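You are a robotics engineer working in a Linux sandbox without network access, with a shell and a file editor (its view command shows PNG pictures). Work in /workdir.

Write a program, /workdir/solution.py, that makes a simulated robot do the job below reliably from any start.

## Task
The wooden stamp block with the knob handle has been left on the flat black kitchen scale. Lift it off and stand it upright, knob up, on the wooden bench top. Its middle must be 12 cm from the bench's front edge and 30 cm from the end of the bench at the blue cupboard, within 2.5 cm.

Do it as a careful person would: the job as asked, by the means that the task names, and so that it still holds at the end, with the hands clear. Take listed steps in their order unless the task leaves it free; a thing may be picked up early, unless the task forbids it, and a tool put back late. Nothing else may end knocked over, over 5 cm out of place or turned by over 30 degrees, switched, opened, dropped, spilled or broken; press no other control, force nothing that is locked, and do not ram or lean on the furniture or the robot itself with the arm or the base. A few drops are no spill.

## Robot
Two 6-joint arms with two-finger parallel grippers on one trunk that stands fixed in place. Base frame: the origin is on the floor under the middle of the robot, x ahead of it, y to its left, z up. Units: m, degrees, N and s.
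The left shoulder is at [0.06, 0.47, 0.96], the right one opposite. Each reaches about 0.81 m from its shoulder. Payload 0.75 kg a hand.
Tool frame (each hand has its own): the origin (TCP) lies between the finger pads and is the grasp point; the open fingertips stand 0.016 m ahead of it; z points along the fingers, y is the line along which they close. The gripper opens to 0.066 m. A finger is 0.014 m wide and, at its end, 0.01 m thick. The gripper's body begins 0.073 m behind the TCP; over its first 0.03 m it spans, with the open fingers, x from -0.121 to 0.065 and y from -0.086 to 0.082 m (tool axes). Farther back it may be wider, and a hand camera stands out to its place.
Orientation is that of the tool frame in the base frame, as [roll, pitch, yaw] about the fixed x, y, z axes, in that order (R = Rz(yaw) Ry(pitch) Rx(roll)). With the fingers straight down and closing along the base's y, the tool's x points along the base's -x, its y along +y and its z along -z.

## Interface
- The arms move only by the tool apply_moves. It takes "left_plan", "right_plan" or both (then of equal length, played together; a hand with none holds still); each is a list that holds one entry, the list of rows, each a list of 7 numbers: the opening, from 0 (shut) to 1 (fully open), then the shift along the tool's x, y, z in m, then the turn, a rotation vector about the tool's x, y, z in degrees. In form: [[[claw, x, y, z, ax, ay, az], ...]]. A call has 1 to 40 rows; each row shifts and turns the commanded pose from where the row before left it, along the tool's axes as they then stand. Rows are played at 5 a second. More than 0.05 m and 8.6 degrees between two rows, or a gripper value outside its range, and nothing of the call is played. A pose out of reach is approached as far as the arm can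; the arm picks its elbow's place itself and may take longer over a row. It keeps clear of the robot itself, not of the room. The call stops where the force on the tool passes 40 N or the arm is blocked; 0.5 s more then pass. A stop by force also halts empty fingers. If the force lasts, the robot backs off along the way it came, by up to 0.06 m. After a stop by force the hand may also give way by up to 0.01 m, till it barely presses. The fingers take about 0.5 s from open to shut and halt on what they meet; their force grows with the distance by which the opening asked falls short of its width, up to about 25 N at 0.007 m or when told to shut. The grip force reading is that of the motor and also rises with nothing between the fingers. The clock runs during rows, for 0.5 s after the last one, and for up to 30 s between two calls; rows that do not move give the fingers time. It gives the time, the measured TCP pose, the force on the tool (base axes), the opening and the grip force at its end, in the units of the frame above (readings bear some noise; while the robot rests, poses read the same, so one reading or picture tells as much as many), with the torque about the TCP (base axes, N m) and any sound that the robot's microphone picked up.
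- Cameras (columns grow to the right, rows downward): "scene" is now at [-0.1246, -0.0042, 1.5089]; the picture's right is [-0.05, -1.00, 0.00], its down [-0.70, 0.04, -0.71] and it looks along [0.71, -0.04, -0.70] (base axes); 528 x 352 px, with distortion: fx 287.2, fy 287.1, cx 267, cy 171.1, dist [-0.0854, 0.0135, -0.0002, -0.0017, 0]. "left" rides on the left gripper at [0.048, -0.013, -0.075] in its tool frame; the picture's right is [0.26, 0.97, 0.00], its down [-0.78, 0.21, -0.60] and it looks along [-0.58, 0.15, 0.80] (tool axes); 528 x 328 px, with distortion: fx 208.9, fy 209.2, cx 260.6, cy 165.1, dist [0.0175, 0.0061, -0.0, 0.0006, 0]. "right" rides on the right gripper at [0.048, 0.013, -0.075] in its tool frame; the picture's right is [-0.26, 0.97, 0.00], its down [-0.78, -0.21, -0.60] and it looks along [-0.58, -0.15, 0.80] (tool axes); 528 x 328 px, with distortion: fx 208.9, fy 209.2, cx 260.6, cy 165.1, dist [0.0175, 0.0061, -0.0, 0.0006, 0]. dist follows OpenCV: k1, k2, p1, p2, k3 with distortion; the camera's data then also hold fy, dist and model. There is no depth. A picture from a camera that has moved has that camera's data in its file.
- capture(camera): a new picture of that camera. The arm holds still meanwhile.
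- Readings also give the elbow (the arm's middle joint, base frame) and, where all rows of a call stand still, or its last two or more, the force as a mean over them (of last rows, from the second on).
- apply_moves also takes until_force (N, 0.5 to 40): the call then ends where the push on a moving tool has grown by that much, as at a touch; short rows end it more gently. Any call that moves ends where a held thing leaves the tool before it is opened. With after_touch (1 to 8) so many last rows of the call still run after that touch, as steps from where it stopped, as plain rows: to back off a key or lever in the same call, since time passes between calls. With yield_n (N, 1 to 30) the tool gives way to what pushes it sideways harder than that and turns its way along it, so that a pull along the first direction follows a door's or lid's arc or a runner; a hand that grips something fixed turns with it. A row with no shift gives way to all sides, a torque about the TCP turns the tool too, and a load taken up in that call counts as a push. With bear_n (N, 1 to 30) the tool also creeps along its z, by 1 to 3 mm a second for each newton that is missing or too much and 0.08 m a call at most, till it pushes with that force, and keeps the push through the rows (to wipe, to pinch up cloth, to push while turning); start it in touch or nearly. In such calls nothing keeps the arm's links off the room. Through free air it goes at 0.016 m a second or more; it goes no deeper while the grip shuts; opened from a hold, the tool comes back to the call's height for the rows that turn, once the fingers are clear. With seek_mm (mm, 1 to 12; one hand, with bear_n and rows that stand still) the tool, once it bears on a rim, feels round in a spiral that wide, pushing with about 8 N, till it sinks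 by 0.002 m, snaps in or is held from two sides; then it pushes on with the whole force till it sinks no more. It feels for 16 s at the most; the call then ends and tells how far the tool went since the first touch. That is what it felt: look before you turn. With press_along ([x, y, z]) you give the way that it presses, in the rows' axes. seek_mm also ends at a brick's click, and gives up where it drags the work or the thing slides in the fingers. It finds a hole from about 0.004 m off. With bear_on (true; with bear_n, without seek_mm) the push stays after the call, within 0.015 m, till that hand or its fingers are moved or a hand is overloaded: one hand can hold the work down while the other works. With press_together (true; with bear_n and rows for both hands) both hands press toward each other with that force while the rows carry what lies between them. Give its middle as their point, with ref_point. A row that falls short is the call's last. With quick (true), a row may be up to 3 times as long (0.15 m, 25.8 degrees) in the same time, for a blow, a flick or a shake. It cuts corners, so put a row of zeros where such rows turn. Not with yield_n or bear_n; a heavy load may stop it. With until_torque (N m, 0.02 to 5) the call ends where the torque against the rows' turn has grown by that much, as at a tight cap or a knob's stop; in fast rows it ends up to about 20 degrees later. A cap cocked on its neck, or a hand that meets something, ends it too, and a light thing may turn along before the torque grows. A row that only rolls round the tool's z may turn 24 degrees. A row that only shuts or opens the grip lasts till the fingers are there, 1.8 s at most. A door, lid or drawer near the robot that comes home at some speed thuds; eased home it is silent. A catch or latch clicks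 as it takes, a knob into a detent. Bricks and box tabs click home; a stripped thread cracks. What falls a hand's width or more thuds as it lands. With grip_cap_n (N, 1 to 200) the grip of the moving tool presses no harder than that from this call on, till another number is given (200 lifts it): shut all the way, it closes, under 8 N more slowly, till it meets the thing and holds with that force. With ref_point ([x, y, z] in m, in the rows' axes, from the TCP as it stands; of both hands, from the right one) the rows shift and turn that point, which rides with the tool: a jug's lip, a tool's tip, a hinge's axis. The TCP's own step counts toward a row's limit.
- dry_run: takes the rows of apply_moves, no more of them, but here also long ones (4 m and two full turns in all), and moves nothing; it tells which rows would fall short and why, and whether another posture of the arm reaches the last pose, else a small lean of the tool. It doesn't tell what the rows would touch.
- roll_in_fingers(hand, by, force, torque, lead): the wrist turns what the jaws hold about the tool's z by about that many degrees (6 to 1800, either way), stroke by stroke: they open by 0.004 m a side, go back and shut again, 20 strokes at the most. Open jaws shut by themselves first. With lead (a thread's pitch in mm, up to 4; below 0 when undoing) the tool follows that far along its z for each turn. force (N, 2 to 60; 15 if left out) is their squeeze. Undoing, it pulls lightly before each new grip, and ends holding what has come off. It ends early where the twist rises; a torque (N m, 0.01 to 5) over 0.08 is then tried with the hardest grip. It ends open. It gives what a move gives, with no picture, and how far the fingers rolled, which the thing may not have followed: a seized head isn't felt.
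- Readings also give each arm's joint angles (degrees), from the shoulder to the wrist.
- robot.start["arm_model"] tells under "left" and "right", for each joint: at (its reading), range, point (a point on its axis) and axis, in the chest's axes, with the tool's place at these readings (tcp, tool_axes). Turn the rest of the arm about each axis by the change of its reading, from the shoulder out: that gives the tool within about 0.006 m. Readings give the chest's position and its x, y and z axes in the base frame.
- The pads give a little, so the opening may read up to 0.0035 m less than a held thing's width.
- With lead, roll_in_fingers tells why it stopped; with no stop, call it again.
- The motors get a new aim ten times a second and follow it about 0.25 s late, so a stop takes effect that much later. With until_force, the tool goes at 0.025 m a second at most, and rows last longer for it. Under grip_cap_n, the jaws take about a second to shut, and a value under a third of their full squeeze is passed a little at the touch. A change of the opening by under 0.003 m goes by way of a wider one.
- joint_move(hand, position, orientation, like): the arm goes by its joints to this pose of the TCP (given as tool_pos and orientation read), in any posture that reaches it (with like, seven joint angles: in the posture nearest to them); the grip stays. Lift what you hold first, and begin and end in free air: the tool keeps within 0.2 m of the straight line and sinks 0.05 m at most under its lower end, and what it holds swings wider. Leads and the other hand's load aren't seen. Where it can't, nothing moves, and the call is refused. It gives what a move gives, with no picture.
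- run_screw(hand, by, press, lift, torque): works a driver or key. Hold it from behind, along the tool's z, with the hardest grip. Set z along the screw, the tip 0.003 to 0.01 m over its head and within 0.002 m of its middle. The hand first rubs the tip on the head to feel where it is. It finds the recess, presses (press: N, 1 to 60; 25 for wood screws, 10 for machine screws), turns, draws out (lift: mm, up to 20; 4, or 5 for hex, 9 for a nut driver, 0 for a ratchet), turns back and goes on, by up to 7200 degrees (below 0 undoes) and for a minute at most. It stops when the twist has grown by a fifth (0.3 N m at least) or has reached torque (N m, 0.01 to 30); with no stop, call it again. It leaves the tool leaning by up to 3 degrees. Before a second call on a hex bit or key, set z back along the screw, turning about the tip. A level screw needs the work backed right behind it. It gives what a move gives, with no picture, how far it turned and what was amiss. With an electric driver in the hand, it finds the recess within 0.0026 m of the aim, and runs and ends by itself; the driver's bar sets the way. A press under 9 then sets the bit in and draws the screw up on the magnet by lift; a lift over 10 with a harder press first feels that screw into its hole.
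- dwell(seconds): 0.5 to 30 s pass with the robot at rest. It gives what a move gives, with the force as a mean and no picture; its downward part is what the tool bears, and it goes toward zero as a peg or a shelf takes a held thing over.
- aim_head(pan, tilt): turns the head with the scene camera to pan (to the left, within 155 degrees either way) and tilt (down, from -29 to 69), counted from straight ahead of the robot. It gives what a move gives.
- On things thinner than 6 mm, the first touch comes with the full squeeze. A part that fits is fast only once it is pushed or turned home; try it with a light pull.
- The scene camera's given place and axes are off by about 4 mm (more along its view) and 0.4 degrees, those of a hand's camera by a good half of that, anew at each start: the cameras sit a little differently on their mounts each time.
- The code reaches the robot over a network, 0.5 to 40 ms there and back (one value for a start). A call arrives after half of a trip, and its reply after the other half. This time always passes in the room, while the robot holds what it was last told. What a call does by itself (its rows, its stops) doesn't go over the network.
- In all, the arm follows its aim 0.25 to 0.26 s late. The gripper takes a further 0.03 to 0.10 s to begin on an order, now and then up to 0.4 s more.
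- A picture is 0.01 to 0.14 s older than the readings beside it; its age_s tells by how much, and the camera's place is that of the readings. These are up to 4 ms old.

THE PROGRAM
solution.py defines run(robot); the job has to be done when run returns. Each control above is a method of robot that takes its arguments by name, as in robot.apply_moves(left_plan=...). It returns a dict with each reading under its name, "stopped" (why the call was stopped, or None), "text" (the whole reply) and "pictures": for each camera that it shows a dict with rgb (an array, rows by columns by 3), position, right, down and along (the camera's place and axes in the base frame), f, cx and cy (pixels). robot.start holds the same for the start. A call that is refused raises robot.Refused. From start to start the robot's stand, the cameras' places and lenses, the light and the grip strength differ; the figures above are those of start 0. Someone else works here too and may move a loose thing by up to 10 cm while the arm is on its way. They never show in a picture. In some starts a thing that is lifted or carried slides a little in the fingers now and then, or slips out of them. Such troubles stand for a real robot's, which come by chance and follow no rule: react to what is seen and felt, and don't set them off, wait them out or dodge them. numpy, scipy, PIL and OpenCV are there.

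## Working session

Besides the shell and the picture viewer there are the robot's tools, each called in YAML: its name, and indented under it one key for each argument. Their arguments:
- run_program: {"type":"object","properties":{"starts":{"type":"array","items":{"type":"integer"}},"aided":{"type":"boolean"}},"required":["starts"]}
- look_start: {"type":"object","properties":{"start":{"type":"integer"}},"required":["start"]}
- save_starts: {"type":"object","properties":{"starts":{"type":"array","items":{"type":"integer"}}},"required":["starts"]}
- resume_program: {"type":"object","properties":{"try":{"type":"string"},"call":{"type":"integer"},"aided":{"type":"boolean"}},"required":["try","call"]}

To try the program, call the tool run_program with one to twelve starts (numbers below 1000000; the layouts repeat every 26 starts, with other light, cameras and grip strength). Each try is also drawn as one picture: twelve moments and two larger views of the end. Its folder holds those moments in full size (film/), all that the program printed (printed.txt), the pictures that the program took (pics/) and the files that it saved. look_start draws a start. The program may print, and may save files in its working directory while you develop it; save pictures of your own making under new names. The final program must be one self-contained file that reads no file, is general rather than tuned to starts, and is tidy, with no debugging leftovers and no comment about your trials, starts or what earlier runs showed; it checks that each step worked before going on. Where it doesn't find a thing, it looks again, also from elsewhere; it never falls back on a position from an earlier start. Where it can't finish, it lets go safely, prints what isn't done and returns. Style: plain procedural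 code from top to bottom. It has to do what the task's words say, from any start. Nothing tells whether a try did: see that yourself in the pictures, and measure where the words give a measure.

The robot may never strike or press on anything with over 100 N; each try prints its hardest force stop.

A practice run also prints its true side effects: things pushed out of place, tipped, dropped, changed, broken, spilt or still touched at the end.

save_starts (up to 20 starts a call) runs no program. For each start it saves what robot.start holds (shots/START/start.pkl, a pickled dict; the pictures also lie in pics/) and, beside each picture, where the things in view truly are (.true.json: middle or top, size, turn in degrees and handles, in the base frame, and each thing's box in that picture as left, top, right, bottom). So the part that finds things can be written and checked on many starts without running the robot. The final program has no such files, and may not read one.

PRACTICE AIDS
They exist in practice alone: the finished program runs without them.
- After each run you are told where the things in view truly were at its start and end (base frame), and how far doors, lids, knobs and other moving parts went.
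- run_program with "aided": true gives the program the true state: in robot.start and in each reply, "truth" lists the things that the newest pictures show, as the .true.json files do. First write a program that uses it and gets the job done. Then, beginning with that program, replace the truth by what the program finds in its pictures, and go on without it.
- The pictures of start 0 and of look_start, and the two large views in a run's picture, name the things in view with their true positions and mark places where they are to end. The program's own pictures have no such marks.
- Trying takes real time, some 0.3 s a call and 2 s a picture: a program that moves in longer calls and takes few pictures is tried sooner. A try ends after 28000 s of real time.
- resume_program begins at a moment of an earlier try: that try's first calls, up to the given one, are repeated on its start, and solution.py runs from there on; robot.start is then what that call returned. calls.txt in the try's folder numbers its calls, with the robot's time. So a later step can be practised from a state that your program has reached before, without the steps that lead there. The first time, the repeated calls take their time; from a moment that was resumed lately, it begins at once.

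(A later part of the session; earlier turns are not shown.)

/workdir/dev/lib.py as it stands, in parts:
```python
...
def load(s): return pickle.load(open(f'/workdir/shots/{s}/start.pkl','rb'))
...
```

run_program:
  starts: [27,28,29,30,31,32,33,34,35,36]

```text
start 27: the program ran to its end; ended at 32 s after 28 calls; force stops 0; side effects: none; picture: runs/008_start27/film.png
truly, at the start (base frame, m): rubber stamp middle [0.512, 0.2, 0.957], turned 0.0 degrees; packing bench top top [0.669, 0.4, 0.9], turned -90.0 degrees; lot card middle [0.444, 0.58, 0.901], turned -86.0 degrees; microfibre cloth middle [0.535, 0.969, 0.903]; kitchen scale middle [0.494, 0.2, 0.909], turned -90.0 degrees; lot card middle [0.434, 0.43, 0.901], turned -90.0 degrees; left packing bench drawer middle [0.542, 0.729, 0.778], slid to 0.0 (shut 0.0, open 0.415); right packing bench drawer middle [0.542, 0.071, 0.778], slid to 0.0 (shut 0.0, open 0.415)
truly, at the end (base frame, m): rubber stamp middle [0.468, -0.053, 0.939], turned -21.0 degrees; packing bench top top [0.669, 0.4, 0.9], turned -90.0 degrees; lot card middle [0.434, 0.43, 0.901], turned -90.0 degrees; lot card middle [0.444, 0.58, 0.901], turned -86.0 degrees; kitchen scale middle [0.494, 0.2, 0.909], turned -90.0 degrees; ink pad middle [0.634, 0.54, 0.908], turned 0.0 degrees
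truly, parts that move: left packing bench drawer slides from 0 (shut) to 415 (open) mm: 0 at the start, 0 to 0 on the way, 0 at the end; right packing bench drawer slides from 0 (shut) to 415 (open) mm: 0 at the start, 0 to 0 on the way, 0 at the end
Done: the stamp stands 11.7 cm from the front edge and 29.4 cm from the end at the cupboard.

start 28: the program ran to its end; ended at 30 s after 27 calls; force stops 0; side effects: none; picture: runs/008_start28/film.png
truly, at the start (base frame, m): rubber stamp middle [0.462, 0.2, 0.957], turned 0.0 degrees; packing bench top top [0.619, 0.4, 0.9], turned -90.0 degrees; kitchen scale middle [0.444, 0.2, 0.909], turned -90.0 degrees; kitchen scale tare button middle [0.358, 0.145, 0.919], slid to -0.0 (shut 0.0, open 0.002); lot card middle [0.384, 0.43, 0.901], turned -90.0 degrees; large sizing ring middle [0.66, 0.136, 0.949], turned 0.0 degrees; marker pen middle [0.674, 0.3, 0.909], turned -82.0 degrees; right packing bench drawer middle [0.492, 0.071, 0.778], slid to 0.0 (shut 0.0, open 0.415); lot card middle [0.394, 0.58, 0.901], turned -86.0 degrees; ink pad middle [0.584, 0.54, 0.908], turned 0.0 degrees; small onion middle [0.657, -0.094, 0.938], turned 0.0 degrees; onion middle [0.666, -0.024, 0.941], turned 0.0 degrees; onion middle [0.664, -0.191, 0.939], turned 0.0 degrees; onion middle [0.732, 0.02, 0.944], turned 0.0 degrees
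truly, at the end (base frame, m): rubber stamp middle [0.427, -0.038, 0.939], turned -24.0 degrees; packing bench top top [0.619, 0.4, 0.9], turned -90.0 degrees; lot card middle [0.384, 0.43, 0.901], turned -90.0 degrees; lot card middle [0.394, 0.58, 0.901], turned -86.0 degrees; kitchen scale middle [0.444, 0.2, 0.909], turned -90.0 degrees; ink pad middle [0.584, 0.54, 0.908], turned 0.0 degrees
truly, parts that move: kitchen scale tare button slides from 0 (shut) to 2 (open) mm: -0 at the start, -0 to -0 on the way, -0 at the end; right packing bench drawer slides from 0 (shut) to 415 (open) mm: 0 at the start, 0 to 0 on the way, 0 at the end
Done: the stamp stands 12.5 cm from the front edge and 30.6 cm from the end at the cupboard.

start 29: the program ran to its end; ended at 34 s after 29 calls; force stops 0; side effects: none; picture: runs/008_start29/film.png
truly, at the start (base frame, m): rubber stamp middle [0.462, 0.15, 0.957], turned 0.0 degrees; packing bench top top [0.619, 0.35, 0.9], turned -90.0 degrees; lot card middle [0.394, 0.53, 0.901], turned -86.0 degrees; microfibre cloth middle [0.485, 0.919, 0.903]; kitchen scale tare button middle [0.358, 0.095, 0.919], slid to -0.0 (shut 0.0, open 0.002); left packing bench drawer middle [0.492, 0.679, 0.778], slid to 0.0 (shut 0.0, open 0.415); scrubbing brush middle [0.674, 0.683, 0.942], turned -90.0 degrees; kitchen scale middle [0.444, 0.15, 0.909], turned -90.0 degrees; lot card middle [0.384, 0.38, 0.901], turned -90.0 degrees; ink pad middle [0.584, 0.49, 0.908], turned 0.0 degrees; small onion middle [0.657, -0.144, 0.938], turned 0.0 degrees; right packing bench drawer middle [0.492, 0.021, 0.778], slid to 0.0 (shut 0.0, open 0.415); onion middle [0.666, -0.074, 0.941], turned 0.0 degrees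; hand brush middle [0.709, 0.95, 0.939], turned -90.0 degrees
truly, at the end (base frame, m): rubber stamp middle [0.424, -0.104, 0.939], turned -20.0 degrees; packing bench top top [0.619, 0.35, 0.9], turned -90.0 degrees; lot card middle [0.384, 0.38, 0.901], turned -90.0 degrees; lot card middle [0.394, 0.53, 0.901], turned -86.0 degrees; ink pad middle [0.584, 0.49, 0.908], turned 0.0 degrees; kitchen scale middle [0.444, 0.15, 0.909], turned -90.0 degrees; kitchen scale tare button middle [0.358, 0.095, 0.919], slid to -0.0 (shut 0.0, open 0.002)
truly, parts that move: kitchen scale tare button slides from 0 (shut) to 2 (open) mm: -0 at the start, -0 to -0 on the way, -0 at the end; left packing bench drawer slides from 0 (shut) to 415 (open) mm: 0 at the start, 0 to 0 on the way, 0 at the end; right packing bench drawer slides from 0 (shut) to 415 (open) mm: 0 at the start, 0 to 0 on the way, 0 at the end
Done: the stamp stands 12.5 cm from the front edge and 29.6 cm from the end at the cupboard.

start 30: the program ran to its end; ended at 33 s after 27 calls; force stops 0; side effects: none; picture: runs/008_start30/film.png
truly, at the start (base frame, m): rubber stamp middle [0.512, 0.2, 0.957], turned 0.0 degrees; packing bench top top [0.669, 0.4, 0.9], turned -90.0 degrees; lot card middle [0.444, 0.58, 0.901], turned -86.0 degrees; kitchen scale middle [0.494, 0.2, 0.909], turned -90.0 degrees; microfibre cloth middle [0.535, 0.969, 0.903]; lot card middle [0.434, 0.43, 0.901], turned -90.0 degrees; right packing bench drawer middle [0.542, 0.071, 0.778], slid to 0.0 (shut 0.0, open 0.415); left packing bench drawer middle [0.542, 0.729, 0.778], slid to 0.0 (shut 0.0, open 0.415); small onion middle [0.707, -0.094, 0.938], turned 0.0 degrees
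truly, at the end (base frame, m): rubber stamp middle [0.471, -0.052, 0.939], turned -22.0 degrees; packing bench top top [0.669, 0.4, 0.9], turned -90.0 degrees; lot card middle [0.434, 0.43, 0.901], turned -90.0 degrees; lot card middle [0.444, 0.58, 0.901], turned -86.0 degrees; kitchen scale middle [0.494, 0.2, 0.909], turned -90.0 degrees; ink pad middle [0.634, 0.54, 0.908], turned 0.0 degrees
truly, parts that move: right packing bench drawer slides from 0 (shut) to 415 (open) mm: 0 at the start, 0 to 0 on the way, 0 at the end; left packing bench drawer slides from 0 (shut) to 415 (open) mm: 0 at the start, 0 to 0 on the way, 0 at the end
Done: the stamp stands 12.3 cm from the front edge and 29.9 cm from the end at the cupboard.

start 31: the program ran to its end; ended at 32 s after 28 calls; force stops 0; side effects: none; picture: runs/008_start31/film.png
truly, at the start (base frame, m): rubber stamp middle [0.462, 0.2, 0.957], turned 0.0 degrees; packing bench top top [0.619, 0.4, 0.9], turned -90.0 degrees; kitchen scale tare button middle [0.358, 0.145, 0.919], slid to -0.0 (shut 0.0, open 0.002); kitchen scale middle [0.444, 0.2, 0.909], turned -90.0 degrees; lot card middle [0.384, 0.43, 0.901], turned -90.0 degrees; large sizing ring middle [0.66, 0.136, 0.949], turned 0.0 degrees; right packing bench drawer middle [0.492, 0.071, 0.778], slid to 0.0 (shut 0.0, open 0.415); marker pen middle [0.674, 0.3, 0.909], turned -82.0 degrees; lot card middle [0.394, 0.58, 0.901], turned -86.0 degrees; small onion middle [0.657, -0.094, 0.938], turned 0.0 degrees; ink pad middle [0.584, 0.54, 0.908], turned 0.0 degrees; onion middle [0.666, -0.024, 0.941], turned 0.0 degrees; onion middle [0.664, -0.191, 0.939], turned 0.0 degrees
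truly, at the end (base frame, m): rubber stamp middle [0.418, -0.06, 0.939], turned -20.0 degrees; packing bench top top [0.619, 0.4, 0.9], turned -90.0 degrees; lot card middle [0.384, 0.43, 0.901], turned -90.0 degrees; lot card middle [0.394, 0.58, 0.901], turned -86.0 degrees; kitchen scale middle [0.444, 0.2, 0.909], turned -90.0 degrees; kitchen scale tare button middle [0.358, 0.145, 0.919], slid to -0.0 (shut 0.0, open 0.002); ink pad middle [0.584, 0.54, 0.908], turned 0.0 degrees
truly, parts that move: kitchen scale tare button slides from 0 (shut) to 2 (open) mm: -0 at the start, -0 to -0 on the way, -0 at the end; right packing bench drawer slides from 0 (shut) to 415 (open) mm: 0 at the start, 0 to 0 on the way, 0 at the end
Done: the stamp stands 12.0 cm from the front edge and 29.3 cm from the end at the cupboard.

start 32: the program ran to its end; ended at 31 s after 27 calls; force stops 0; side effects: none; picture: runs/008_start32/film.png
truly, at the start (base frame, m): rubber stamp middle [0.462, 0.15, 0.957], turned 0.0 degrees; packing bench top top [0.619, 0.35, 0.9], turned -90.0 degrees; kitchen scale tare button middle [0.358, 0.095, 0.919], slid to -0.0 (shut 0.0, open 0.002); lot card middle [0.394, 0.53, 0.901], turned -86.0 degrees; microfibre cloth middle [0.485, 0.919, 0.903]; kitchen scale middle [0.444, 0.15, 0.909], turned -90.0 degrees; left packing bench drawer middle [0.492, 0.679, 0.778], slid to 0.0 (shut 0.0, open 0.415); right packing bench drawer middle [0.492, 0.021, 0.778], slid to 0.0 (shut 0.0, open 0.415); scrubbing brush middle [0.674, 0.683, 0.942], turned -90.0 degrees; small onion middle [0.657, -0.144, 0.938], turned 0.0 degrees; lot card middle [0.384, 0.38, 0.901], turned -90.0 degrees; onion middle [0.666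, -0.074, 0.941], turned 0.0 degrees; ink pad middle [0.584, 0.49, 0.908], turned 0.0 degrees; onion middle [0.664, -0.241, 0.939], turned 0.0 degrees; large sizing ring middle [0.66, 0.086, 0.949], turned 0.0 degrees
truly, at the end (base frame, m): rubber stamp middle [0.418, -0.107, 0.939], turned -19.0 degrees; packing bench top top [0.619, 0.35, 0.9], turned -90.0 degrees; lot card middle [0.384, 0.38, 0.901], turned -90.0 degrees; lot card middle [0.394, 0.53, 0.901], turned -86.0 degrees; ink pad middle [0.584, 0.49, 0.908], turned 0.0 degrees; kitchen scale middle [0.444, 0.15, 0.909], turned -90.0 degrees
truly, parts that move: kitchen scale tare button slides from 0 (shut) to 2 (open) mm: -0 at the start, -0 to -0 on the way, -0 at the end; left packing bench drawer slides from 0 (shut) to 415 (open) mm: 0 at the start, 0 to 0 on the way, 0 at the end; right packing bench drawer slides from 0 (shut) to 415 (open) mm: 0 at the start, 0 to 0 on the way, 0 at the end
Done: the stamp stands 11.9 cm from the front edge and 29.3 cm from the end at the cupboard.

start 33: the program ran to its end; ended at 32 s after 27 calls; force stops 0; side effects: none; picture: runs/008_start33/film.png
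truly, at the start (base frame, m): rubber stamp middle [0.512, 0.2, 0.957], turned 0.0 degrees; packing bench top top [0.669, 0.4, 0.9], turned -90.0 degrees; kitchen scale tare button middle [0.408, 0.145, 0.919], slid to -0.0 (shut 0.0, open 0.002); kitchen scale middle [0.494, 0.2, 0.909], turned -90.0 degrees; lot card middle [0.434, 0.43, 0.901], turned -90.0 degrees; lot card middle [0.444, 0.58, 0.901], turned -86.0 degrees; large sizing ring middle [0.71, 0.136, 0.949], turned 0.0 degrees; right packing bench drawer middle [0.542, 0.071, 0.778], slid to 0.0 (shut 0.0, open 0.415); marker pen middle [0.724, 0.3, 0.909], turned -82.0 degrees; ink pad middle [0.634, 0.54, 0.908], turned 0.0 degrees
truly, at the end (base frame, m): rubber stamp middle [0.472, -0.055, 0.939], turned -22.0 degrees; packing bench top top [0.669, 0.4, 0.9], turned -90.0 degrees; lot card middle [0.434, 0.43, 0.901], turned -90.0 degrees; lot card middle [0.444, 0.58, 0.901], turned -86.0 degrees; kitchen scale tare button middle [0.408, 0.145, 0.919], slid to -0.0 (shut 0.0, open 0.002); kitchen scale middle [0.494, 0.2, 0.909], turned -90.0 degrees; ink pad middle [0.634, 0.54, 0.908], turned 0.0 degrees
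truly, parts that move: kitchen scale tare button slides from 0 (shut) to 2 (open) mm: -0 at the start, -0 to -0 on the way, -0 at the end; right packing bench drawer slides from 0 (shut) to 415 (open) mm: 0 at the start, 0 to 0 on the way, 0 at the end
Done: the stamp stands 12.2 cm from the front edge and 29.4 cm from the end at the cupboard.

start 34: the program ran to its end; ended at 32 s after 28 calls; force stops 0; side effects: none; picture: runs/008_start34/film.png
truly, at the start (base frame, m): rubber stamp middle [0.462, 0.2, 0.957], turned 0.0 degrees; packing bench top top [0.619, 0.4, 0.9], turned -90.0 degrees; kitchen scale tare button middle [0.358, 0.145, 0.919], slid to -0.0 (shut 0.0, open 0.002); kitchen scale middle [0.444, 0.2, 0.909], turned -90.0 degrees; lot card middle [0.384, 0.43, 0.901], turned -90.0 degrees; large sizing ring middle [0.66, 0.136, 0.949], turned 0.0 degrees; marker pen middle [0.674, 0.3, 0.909], turned -82.0 degrees; right packing bench drawer middle [0.492, 0.071, 0.778], slid to 0.0 (shut 0.0, open 0.415); lot card middle [0.394, 0.58, 0.901], turned -86.0 degrees; ink pad middle [0.584, 0.54, 0.908], turned 0.0 degrees; small onion middle [0.657, -0.094, 0.938], turned 0.0 degrees; onion middle [0.666, -0.024, 0.941], turned 0.0 degrees; onion middle [0.664, -0.191, 0.939], turned 0.0 degrees
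truly, at the end (base frame, m): rubber stamp middle [0.409, -0.056, 0.939], turned -22.0 degrees; packing bench top top [0.619, 0.4, 0.9], turned -90.0 degrees; lot card middle [0.384, 0.43, 0.901], turned -90.0 degrees; lot card middle [0.394, 0.58, 0.901], turned -86.0 degrees; kitchen scale middle [0.444, 0.2, 0.909], turned -90.0 degrees; kitchen scale tare button middle [0.358, 0.145, 0.919], slid to -0.0 (shut 0.0, open 0.002); ink pad middle [0.584, 0.54, 0.908], turned 0.0 degrees
truly, parts that move: kitchen scale tare button slides from 0 (shut) to 2 (open) mm: -0 at the start, -0 to -0 on the way, -0 at the end; right packing bench drawer slides from 0 (shut) to 415 (open) mm: 0 at the start, 0 to 0 on the way, 0 at the end
Done: the stamp stands 11.2 cm from the front edge and 29.1 cm from the end at the cupboard.

start 35: the program ran to its end; ended at 33 s after 28 calls; force stops 0; side effects: none; picture: runs/008_start35/film.png
truly, at the start (base frame, m): rubber stamp middle [0.512, 0.2, 0.957], turned 0.0 degrees; packing bench top top [0.669, 0.4, 0.9], turned -90.0 degrees; kitchen scale tare button middle [0.408, 0.145, 0.919], slid to -0.0 (shut 0.0, open 0.002); kitchen scale middle [0.494, 0.2, 0.909], turned -90.0 degrees; lot card middle [0.434, 0.43, 0.901], turned -90.0 degrees; large sizing ring middle [0.71, 0.136, 0.949], turned 0.0 degrees; right packing bench drawer middle [0.542, 0.071, 0.778], slid to 0.0 (shut 0.0, open 0.415); lot card middle [0.444, 0.58, 0.901], turned -86.0 degrees; marker pen middle [0.724, 0.3, 0.909], turned -82.0 degrees; ink pad middle [0.634, 0.54, 0.908], turned 0.0 degrees; small onion middle [0.707, -0.094, 0.938], turned 0.0 degrees
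truly, at the end (base frame, m): rubber stamp middle [0.471, -0.05, 0.939], turned -20.0 degrees; packing bench top top [0.669, 0.4, 0.9], turned -90.0 degrees; lot card middle [0.434, 0.43, 0.901], turned -90.0 degrees; lot card middle [0.444, 0.58, 0.901], turned -86.0 degrees; kitchen scale middle [0.494, 0.2, 0.909], turned -90.0 degrees; ink pad middle [0.634, 0.54, 0.908], turned 0.0 degrees
truly, parts that move: kitchen scale tare button slides from 0 (shut) to 2 (open) mm: -0 at the start, -0 to -0 on the way, -0 at the end; right packing bench drawer slides from 0 (shut) to 415 (open) mm: 0 at the start, 0 to 0 on the way, 0 at the end
Done: the stamp stands 12.1 cm from the front edge and 29.7 cm from the end at the cupboard.

start 36: the program ran to its end; ended at 33 s after 29 calls; force stops 0; side effects: none; picture: runs/008_start36/film.png
truly, at the start (base frame, m): rubber stamp middle [0.462, 0.2, 0.957], turned 0.0 degrees; packing bench top top [0.619, 0.4, 0.9], turned -90.0 degrees; kitchen scale tare button middle [0.358, 0.145, 0.919], slid to -0.0 (shut 0.0, open 0.002); kitchen scale middle [0.444, 0.2, 0.909], turned -90.0 degrees; lot card middle [0.384, 0.43, 0.901], turned -90.0 degrees; large sizing ring middle [0.66, 0.136, 0.949], turned 0.0 degrees; right packing bench drawer middle [0.492, 0.071, 0.778], slid to 0.0 (shut 0.0, open 0.415); small onion middle [0.657, -0.094, 0.938], turned 0.0 degrees; onion middle [0.666, -0.024, 0.941], turned 0.0 degrees; marker pen middle [0.674, 0.3, 0.909], turned -82.0 degrees; onion middle [0.664, -0.191, 0.939], turned 0.0 degrees
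truly, at the end (base frame, m): rubber stamp middle [0.424, -0.047, 0.939], turned -22.0 degrees; packing bench top top [0.619, 0.4, 0.9], turned -90.0 degrees; lot card middle [0.384, 0.43, 0.901], turned -90.0 degrees; lot card middle [0.394, 0.58, 0.901], turned -86.0 degrees; kitchen scale middle [0.444, 0.2, 0.909], turned -90.0 degrees; ink pad middle [0.584, 0.54, 0.908], turned 0.0 degrees
truly, parts that move: kitchen scale tare button slides from 0 (shut) to 2 (open) mm: -0 at the start, -0 to -0 on the way, -0 at the end; right packing bench drawer slides from 0 (shut) to 415 (open) mm: 0 at the start, 0 to 0 on the way, 0 at the end
Done: the stamp stands 12.5 cm from the front edge and 30.1 cm from the end at the cupboard.
```

```bash
cd /workdir && for s in 28 34 36; do echo "== $s"; sed -n '/^12 capture/,$p' runs/008_start$s/log.txt | sed -e 's/apply //' | cut -c1-125; done; grep -h "find_held" runs/008_start*/log.txt
```

```text
== 28
12 capture left 
    refind_stamp [0.461  0.1934 0.9874] axis [-1.  6.] yaw 3
13 l 13.7 [0.4635, 0.1906, 0.9903] [179.9, 34.1, 144.5] F [-10.4, 5.2, 0.0] w 0.0297   
14 l 15.2 [0.4658, 0.1905, 1.0165] [179.9, 32.1, 145.0] F [0.0, 1.1, -8.6] w 0.026   
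15 l 18.8 [0.4198, -0.0443, 0.9977] [-179.8, 33.9, 124.5] F [-14.0, 19.2, -6.6] w 0.026   
16 capture left 
    find_held_stamp [ 0.4192 -0.0462  0.9777] axis [-1.  8.] yaw -21
17 l 19.7 [0.4196, -0.0448, 0.9959] [-179.7, 33.8, 124.4] F [5.0, -7.5, 6.1] w 0.026   
18 l 20.4 [0.4201, -0.0447, 0.9929] [-179.9, 33.8, 124.3] F [6.9, -7.8, 6.1] w 0.026   
19 l 21.1 [0.4205, -0.0452, 0.9924] [-179.9, 34.4, 124.4] F [10.7, -15.6, 11.8] w 0.0262   
20 l 21.8 [0.4209, -0.0456, 0.9923] [-180.0, 34.8, 124.4] F [11.2, -14.6, 13.8] w 0.0262   
21 l 22.5 [0.4207, -0.0454, 0.9923] [-180.0, 34.8, 124.4] F [-3.1, 4.7, 0.9] w 0.0262   
22 l 23.5 [0.419, -0.0433, 0.9909] [-179.9, 33.7, 124.4] F [-9.7, 13.7, -2.8] w 0.066   
23 l 25.0 [0.3995, -0.0157, 1.0478] [-179.9, 32.2, 124.2] F [8.6, -13.0, -1.6] w 0.066   
24 l 26.3 [0.3683, 0.0963, 1.0704] [-179.8, 32.7, 124.4] F [9.7, -13.9, 5.7] w 0.066   
25 l 29.4 [0.275, 0.4394, 1.1152] [180.0, -1.2, 179.7] F [11.0, -2.2, 3.3] w 0.066   
27 capture scene 
    find_bench [ 0.29   -0.3441  0.9   ]
    find_stamp [ 0.415  -0.0381  0.961 ] axis [0. 0.] yaw -22 stands True on 0.900 score 0.91
== 34
12 capture left 
    refind_stamp [0.4616 0.2076 0.9794] axis [2. 3.] yaw 1
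13 l 13.8 [0.4626, 0.2067, 0.9806] [180.0, 33.8, 148.0] F [-13.9, 8.3, -0.1] w 0.029   
14 l 15.3 [0.4651, 0.206, 1.0067] [179.8, 31.8, 147.8] F [-2.2, 0.8, -11.3] w 0.029   
15 l 19.1 [0.4087, -0.0377, 0.9867] [180.0, 34.0, 125.7] F [-14.1, 21.1, -6.1] w 0.029   
16 capture left 
    find_held_stamp [ 0.4086 -0.0366  0.9848] axis [6. 5.] yaw -22
17 l 20.4 [0.411, -0.0422, 0.9748] [-179.9, 34.1, 125.6] F [-1.8, 3.9, 4.7] w 0.029   
18 l 21.1 [0.4114, -0.0433, 0.972] [-179.9, 34.3, 125.6] F [4.2, -5.7, 6.4] w 0.029   
19 l 21.8 [0.4119, -0.0438, 0.9688] [-179.9, 34.4, 125.6] F [3.2, -4.8, 7.3] w 0.029   
20 l 22.5 [0.412, -0.044, 0.9664] [-179.9, 34.6, 125.6] F [4.3, -6.3, 8.7] w 0.029   
21 l 23.2 [0.4127, -0.045, 0.966] [-179.9, 35.1, 125.5] F [4.5, -6.1, 10.4] w 0.029   
22 l 24.0 [0.4127, -0.0451, 0.966] [-180.0, 35.1, 125.4] F [-2.7, 3.3, 3.5] w 0.029   
23 l 24.9 [0.4122, -0.0444, 0.9639] [-180.0, 34.7, 125.4] F [-1.4, 4.8, 2.6] w 0.0661   
24 l 26.4 [0.3899, -0.015, 1.0214] [180.0, 32.7, 125.5] F [13.3, -17.3, 1.7] w 0.0661   
25 l 27.7 [0.3596, 0.0969, 1.0536] [-179.9, 32.9, 125.4] F [10.3, -13.8, 5.8] w 0.0661   
26 l 30.7 [0.2728, 0.4383, 1.1134] [-179.9, -0.8, 179.9] F [8.0, -1.6, 2.5] w 0.0661   
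28 capture scene 
    find_bench [ 0.2985 -0.3346  0.9   ]
    find_stamp [ 0.4132 -0.0444  0.961 ] axis [0. 0.] yaw -21 stands True on 0.900 score 0.92
== 36
12 capture left 
    refind_stamp [0.4616 0.1951 0.9862] axis [-5.  2.] yaw 179
13 l 14.2 [0.4636, 0.1933, 0.9887] [179.8, 34.2, 146.3] F [-5.7, 5.0, 2.3] w 0.0295   
14 l 15.7 [0.4656, 0.192, 1.0145] [179.7, 32.2, 146.3] F [-0.4, 0.2, -9.0] w 0.0295   
15 l 19.3 [0.4197, -0.0497, 0.9951] [-179.7, 33.9, 125.5] F [-13.9, 21.5, -6.9] w 0.0295   
16 capture left 
    find_held_stamp [ 0.4205 -0.0458  0.9928] axis [-4.  4.] yaw 158
17 l 20.6 [0.4183, -0.0574, 0.9837] [-179.9, 34.5, 124.8] F [2.5, -3.4, 6.3] w 0.0295   
18 l 21.3 [0.4183, -0.0574, 0.9795] [-179.9, 34.4, 124.8] F [2.2, -3.2, 6.1] w 0.0295   
19 l 22.1 [0.4184, -0.0574, 0.9755] [-179.9, 34.5, 124.8] F [2.0, -3.0, 6.0] w 0.0295   
20 l 22.8 [0.4182, -0.0573, 0.9713] [-179.9, 34.4, 124.8] F [3.2, -2.9, 5.7] w 0.0295   
21 l 23.6 [0.4188, -0.0587, 0.9708] [-180.0, 35.0, 124.8] F [6.9, -10.3, 12.5] w 0.0295   
22 l 24.3 [0.4199, -0.06, 0.9707] [180.0, 35.5, 124.7] F [10.5, -15.0, 14.9] w 0.0295   
23 l 25.1 [0.4198, -0.06, 0.9707] [180.0, 35.5, 124.7] F [-1.1, 1.7, 4.7] w 0.0295   
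24 l 26.0 [0.4179, -0.0572, 0.9646] [-180.0, 34.1, 124.7] F [-6.9, 10.7, -0.4] w 0.0656   
25 l 27.5 [0.3978, -0.0287, 1.0207] [180.0, 32.2, 124.7] F [13.7, -22.0, 3.2] w 0.0656   
26 l 29.1 [0.3651, 0.0867, 1.0498] [-179.8, 32.4, 124.8] F [11.3, -15.3, 4.7] w 0.0656   
27 l 32.2 [0.2715, 0.437, 1.1112] [179.8, -1.9, 179.8] F [2.1, -1.0, -8.6] w 0.0656   
29 capture scene 
    find_bench [ 0.2975 -0.3431  0.9   ]
    find_stamp [ 0.4211 -0.042   0.961 ] axis [0. 0.] yaw -20 stands True on 0.900 score 0.93
    find_held_stamp [ 0.4617 -0.0385  0.9796] axis [ 2. -0.] yaw -19
    find_held_stamp [ 0.4192 -0.0462  0.9777] axis [-1.  8.] yaw -21
    find_held_stamp [ 0.4197 -0.0954  0.9828] axis [1. 2.] yaw -17
    find_held_stamp [ 0.4567 -0.0477  0.9811] axis [0. 0.] yaw -21
    find_held_stamp [ 0.4213 -0.0346  0.9807] axis [7. 1.] yaw -15
    find_held_stamp [ 0.4165 -0.0849  0.978 ] axis [ 4. -0.] yaw -18
    find_held_stamp [ 0.4651 -0.0393  0.9793] axis [3. 3.] yaw -22
    find_held_stamp [ 0.4086 -0.0366  0.9848] axis [6. 5.] yaw -22
    find_held_stamp [ 0.471  -0.034   0.9828] axis [3. 3.] yaw -20
    find_held_stamp [ 0.4205 -0.0458  0.9928] axis [-4.  4.] yaw 158
```

```bash
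cd /workdir && ls runs/008_start28/pics | head -40; cat runs/008_start28/calls.txt | sed -n 10,18p | cut -c1-200; python - <<'E'
from PIL import Image
import glob
f=sorted(glob.glob('runs/008_start28/pics/*left.png'))
print(f)
g=sorted(glob.glob('runs/008_start34/pics/*left.png'))
ims=[Image.open(x) for x in (f[-2],f[-1],g[-2],g[-1])]
W=Image.new('RGB',(1056,656))
for i,m in enumerate(ims): W.paste(m,((i%2)*528,(i//2)*328))
W.save('dev/v.png')
E
```

```text
000_left.json
000_left.png
000_right.json
000_right.png
000_scene.json
000_scene.png
004_scene.json
004_scene.png
006_left.json
006_left.png
009_left.json
009_left.png
011_left.json
011_left.png
013_left.json
013_left.png
018_left.json
018_left.png
031_scene.json
031_scene.png
10 11.1 s capture
11 12.2 s apply_moves
12 12.2 s capture
13 13.7 s apply_moves
14 15.2 s apply_moves
15 18.8 s apply_moves
16 18.8 s capture
17 19.7 s apply_moves
18 20.4 s apply_moves
['runs/008_start28/pics/000_left.png', 'runs/008_start28/pics/006_left.png', 'runs/008_start28/pics/009_left.png', 'runs/008_start28/pics/011_left.png', 'runs/008_start28/pics/013_left.png', 'runs/008_start28/pics/018_left.png']
```

View /workdir/dev/v.png

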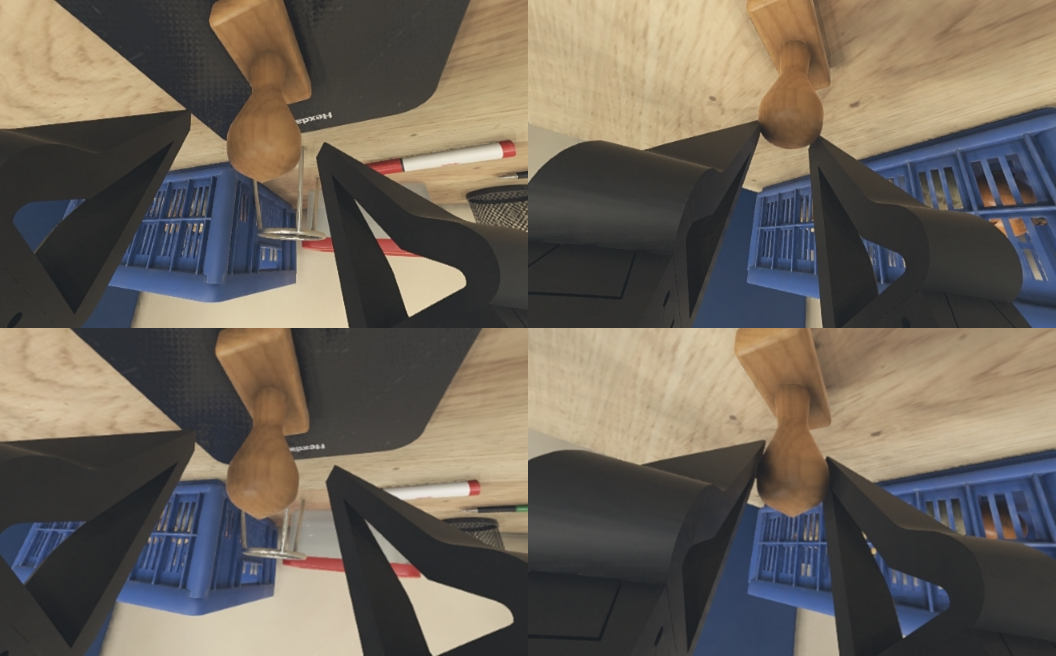

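```bash
cd /workdir && cat > dev/ik.py <<'E'
import numpy as np, pickle
from scipy.spatial.transform import Rotation as R
from scipy.optimize import least_squares
M=pickle.load(open('/workdir/shots/0/start.pkl','rb'))['arm_model']
def fk(h,q):
    m=M[h]; Rm=np.eye(3); t=np.zeros(3)
    for i in range(7):
        if i==2: continue
        a=np.array(m['axis'][i]); p=np.array(m['point'][i]); r=R.from_rotvec(a*np.radians(q[i]-m['at'][i])).as_matrix()
        t=t+Rm@(p-r@p); Rm=Rm@r
    return Rm@m['tcp']+t+[0,0,.96], Rm@np.array(m['tool_axes']).T
def ik(h,pos,rot,q0):
    def f(q):
        p,r=fk(h,q); return np.r_[(p-pos)*1000,np.degrees(R.from_matrix(r@rot.T).as_rotvec())*3,(q-q0)*1e-3]
    s=least_squares(f,q0); return s.x,np.abs(s.fun[:6]).max()
def leaning(h,l,roll=0): return R.from_euler('zyz',[roll,180-l,h],degrees=True).as_matrix()
hd=lambda v: np.degrees(np.arctan2(v[1],v[0]))
if __name__=='__main__':
    np.set_printoptions(precision=0,suppress=True,linewidth=200)
    for h,sh in (('left',[.06,.47,.96]),('right',[.06,-.47,.96])):
      for spot in ([.418,-.05],[.468,-.05],[.418,-.1]):
        for tw,roll in ((20,180),(20,-180),(-20,180),(-20,-180)):
            q=np.array(M[h]['at']); out=[]
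            for z in (1.0,0.955):
                p=np.r_[spot,z]; az=hd(p-sh)
                if z==1.0:
                    q,e=ik(h,p,leaning(az,35),q)
                    for s in np.linspace(0,1,10): q,e=ik(h,p,leaning(az+tw*s,35+8*s,roll*s),q)
                else: q,e=ik(h,p,leaning(az+tw,43,roll),q)
                out.append(f"{q[3:]} {e:.1f}")
            print(h,spot,tw,roll,*out)
E
python dev/ik.py
```

```text
left [0.418, -0.05] 20 180 [  66.  -24.   45. -143.] 0.0 [  71.  -28.   39. -138.] 0.0
left [0.418, -0.05] 20 -180 [ 66. -24.  45. 217.] 0.0 [ 71. -28.  39. 222.] 0.0
left [0.418, -0.05] -20 180 [  66.   24.   45. -217.] 0.0 [  71.   28.   38. -222.] 0.0
left [0.418, -0.05] -20 -180 [ 66.  24.  45. 143.] 0.0 [ 71.  28.  38. 138.] 0.0
left [0.468, -0.05] 20 180 [  53.  -22.   50. -147.] 0.0 [  59.  -25.   43. -142.] 0.0
left [0.468, -0.05] 20 -180 [ 53. -22.  50. 213.] 0.0 [ 59. -25.  43. 218.] 0.0
left [0.468, -0.05] -20 180 [  53.   22.   50. -213.] 0.0 [  59.   25.   43. -218.] 0.0
left [0.468, -0.05] -20 -180 [ 53.  22.  50. 147.] 0.0 [ 59.  25.  43. 142.] 0.0
left [0.418, -0.1] 20 180 [  46.  -21.   53. -148.] 0.0 [  54.  -24.   45. -144.] 0.0
left [0.418, -0.1] 20 -180 [ 46. -21.  53. 212.] 0.0 [ 54. -24.  45. 216.] 0.0
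left [0.418, -0.1] -20 180 [  46.   21.   53. -212.] 0.0 [  54.   24.   45. -216.] 0.0
left [0.418, -0.1] -20 -180 [ 46.  21.  53. 148.] 0.0 [ 54.  24.  45. 144.] 0.0
right [0.418, -0.05] 20 180 [ 91.  30.  37. 135.] 0.0 [ 96.  36.  31. 128.] 0.0
right [0.418, -0.05] 20 -180 [  91.   30.   37. -225.] 0.0 [  96.   36.   31. -232.] 0.0
right [0.418, -0.05] -20 180 [ 91. -30.  37. 224.] 0.0 [ 96. -36.  31. 232.] 0.0
right [0.418, -0.05] -20 -180 [  91.  -30.   37. -135.] 0.0 [  96.  -36.   31. -128.] 0.0
right [0.468, -0.05] 20 180 [ 81.  28.  40. 139.] 0.0 [ 86.  33.  33. 132.] 0.0
right [0.468, -0.05] 20 -180 [  81.   28.   40. -221.] 0.0 [  86.   33.   33. -228.] 0.0
right [0.468, -0.05] -20 180 [ 81. -28.  40. 221.] 0.0 [ 86. -33.  33. 228.] 0.0
right [0.468, -0.05] -20 -180 [  81.  -28.   40. -139.] 0.0 [  86.  -33.   33. -132.] 0.0
right [0.418, -0.1] 20 180 [100.  32.  35. 132.] 0.0 [105.  40.  29. 123.] 0.0
right [0.418, -0.1] 20 -180 [ 100.   32.   35. -228.] 0.0 [ 105.   40.   29. -237.] 0.0
right [0.418, -0.1] -20 180 [100. -33.  35. 228.] 0.0 [105. -40.  29. 237.] 0.0
right [0.418, -0.1] -20 -180 [ 100.  -33.   35. -132.] 0.0 [ 105.  -40.   29. -123.] 0.0
```

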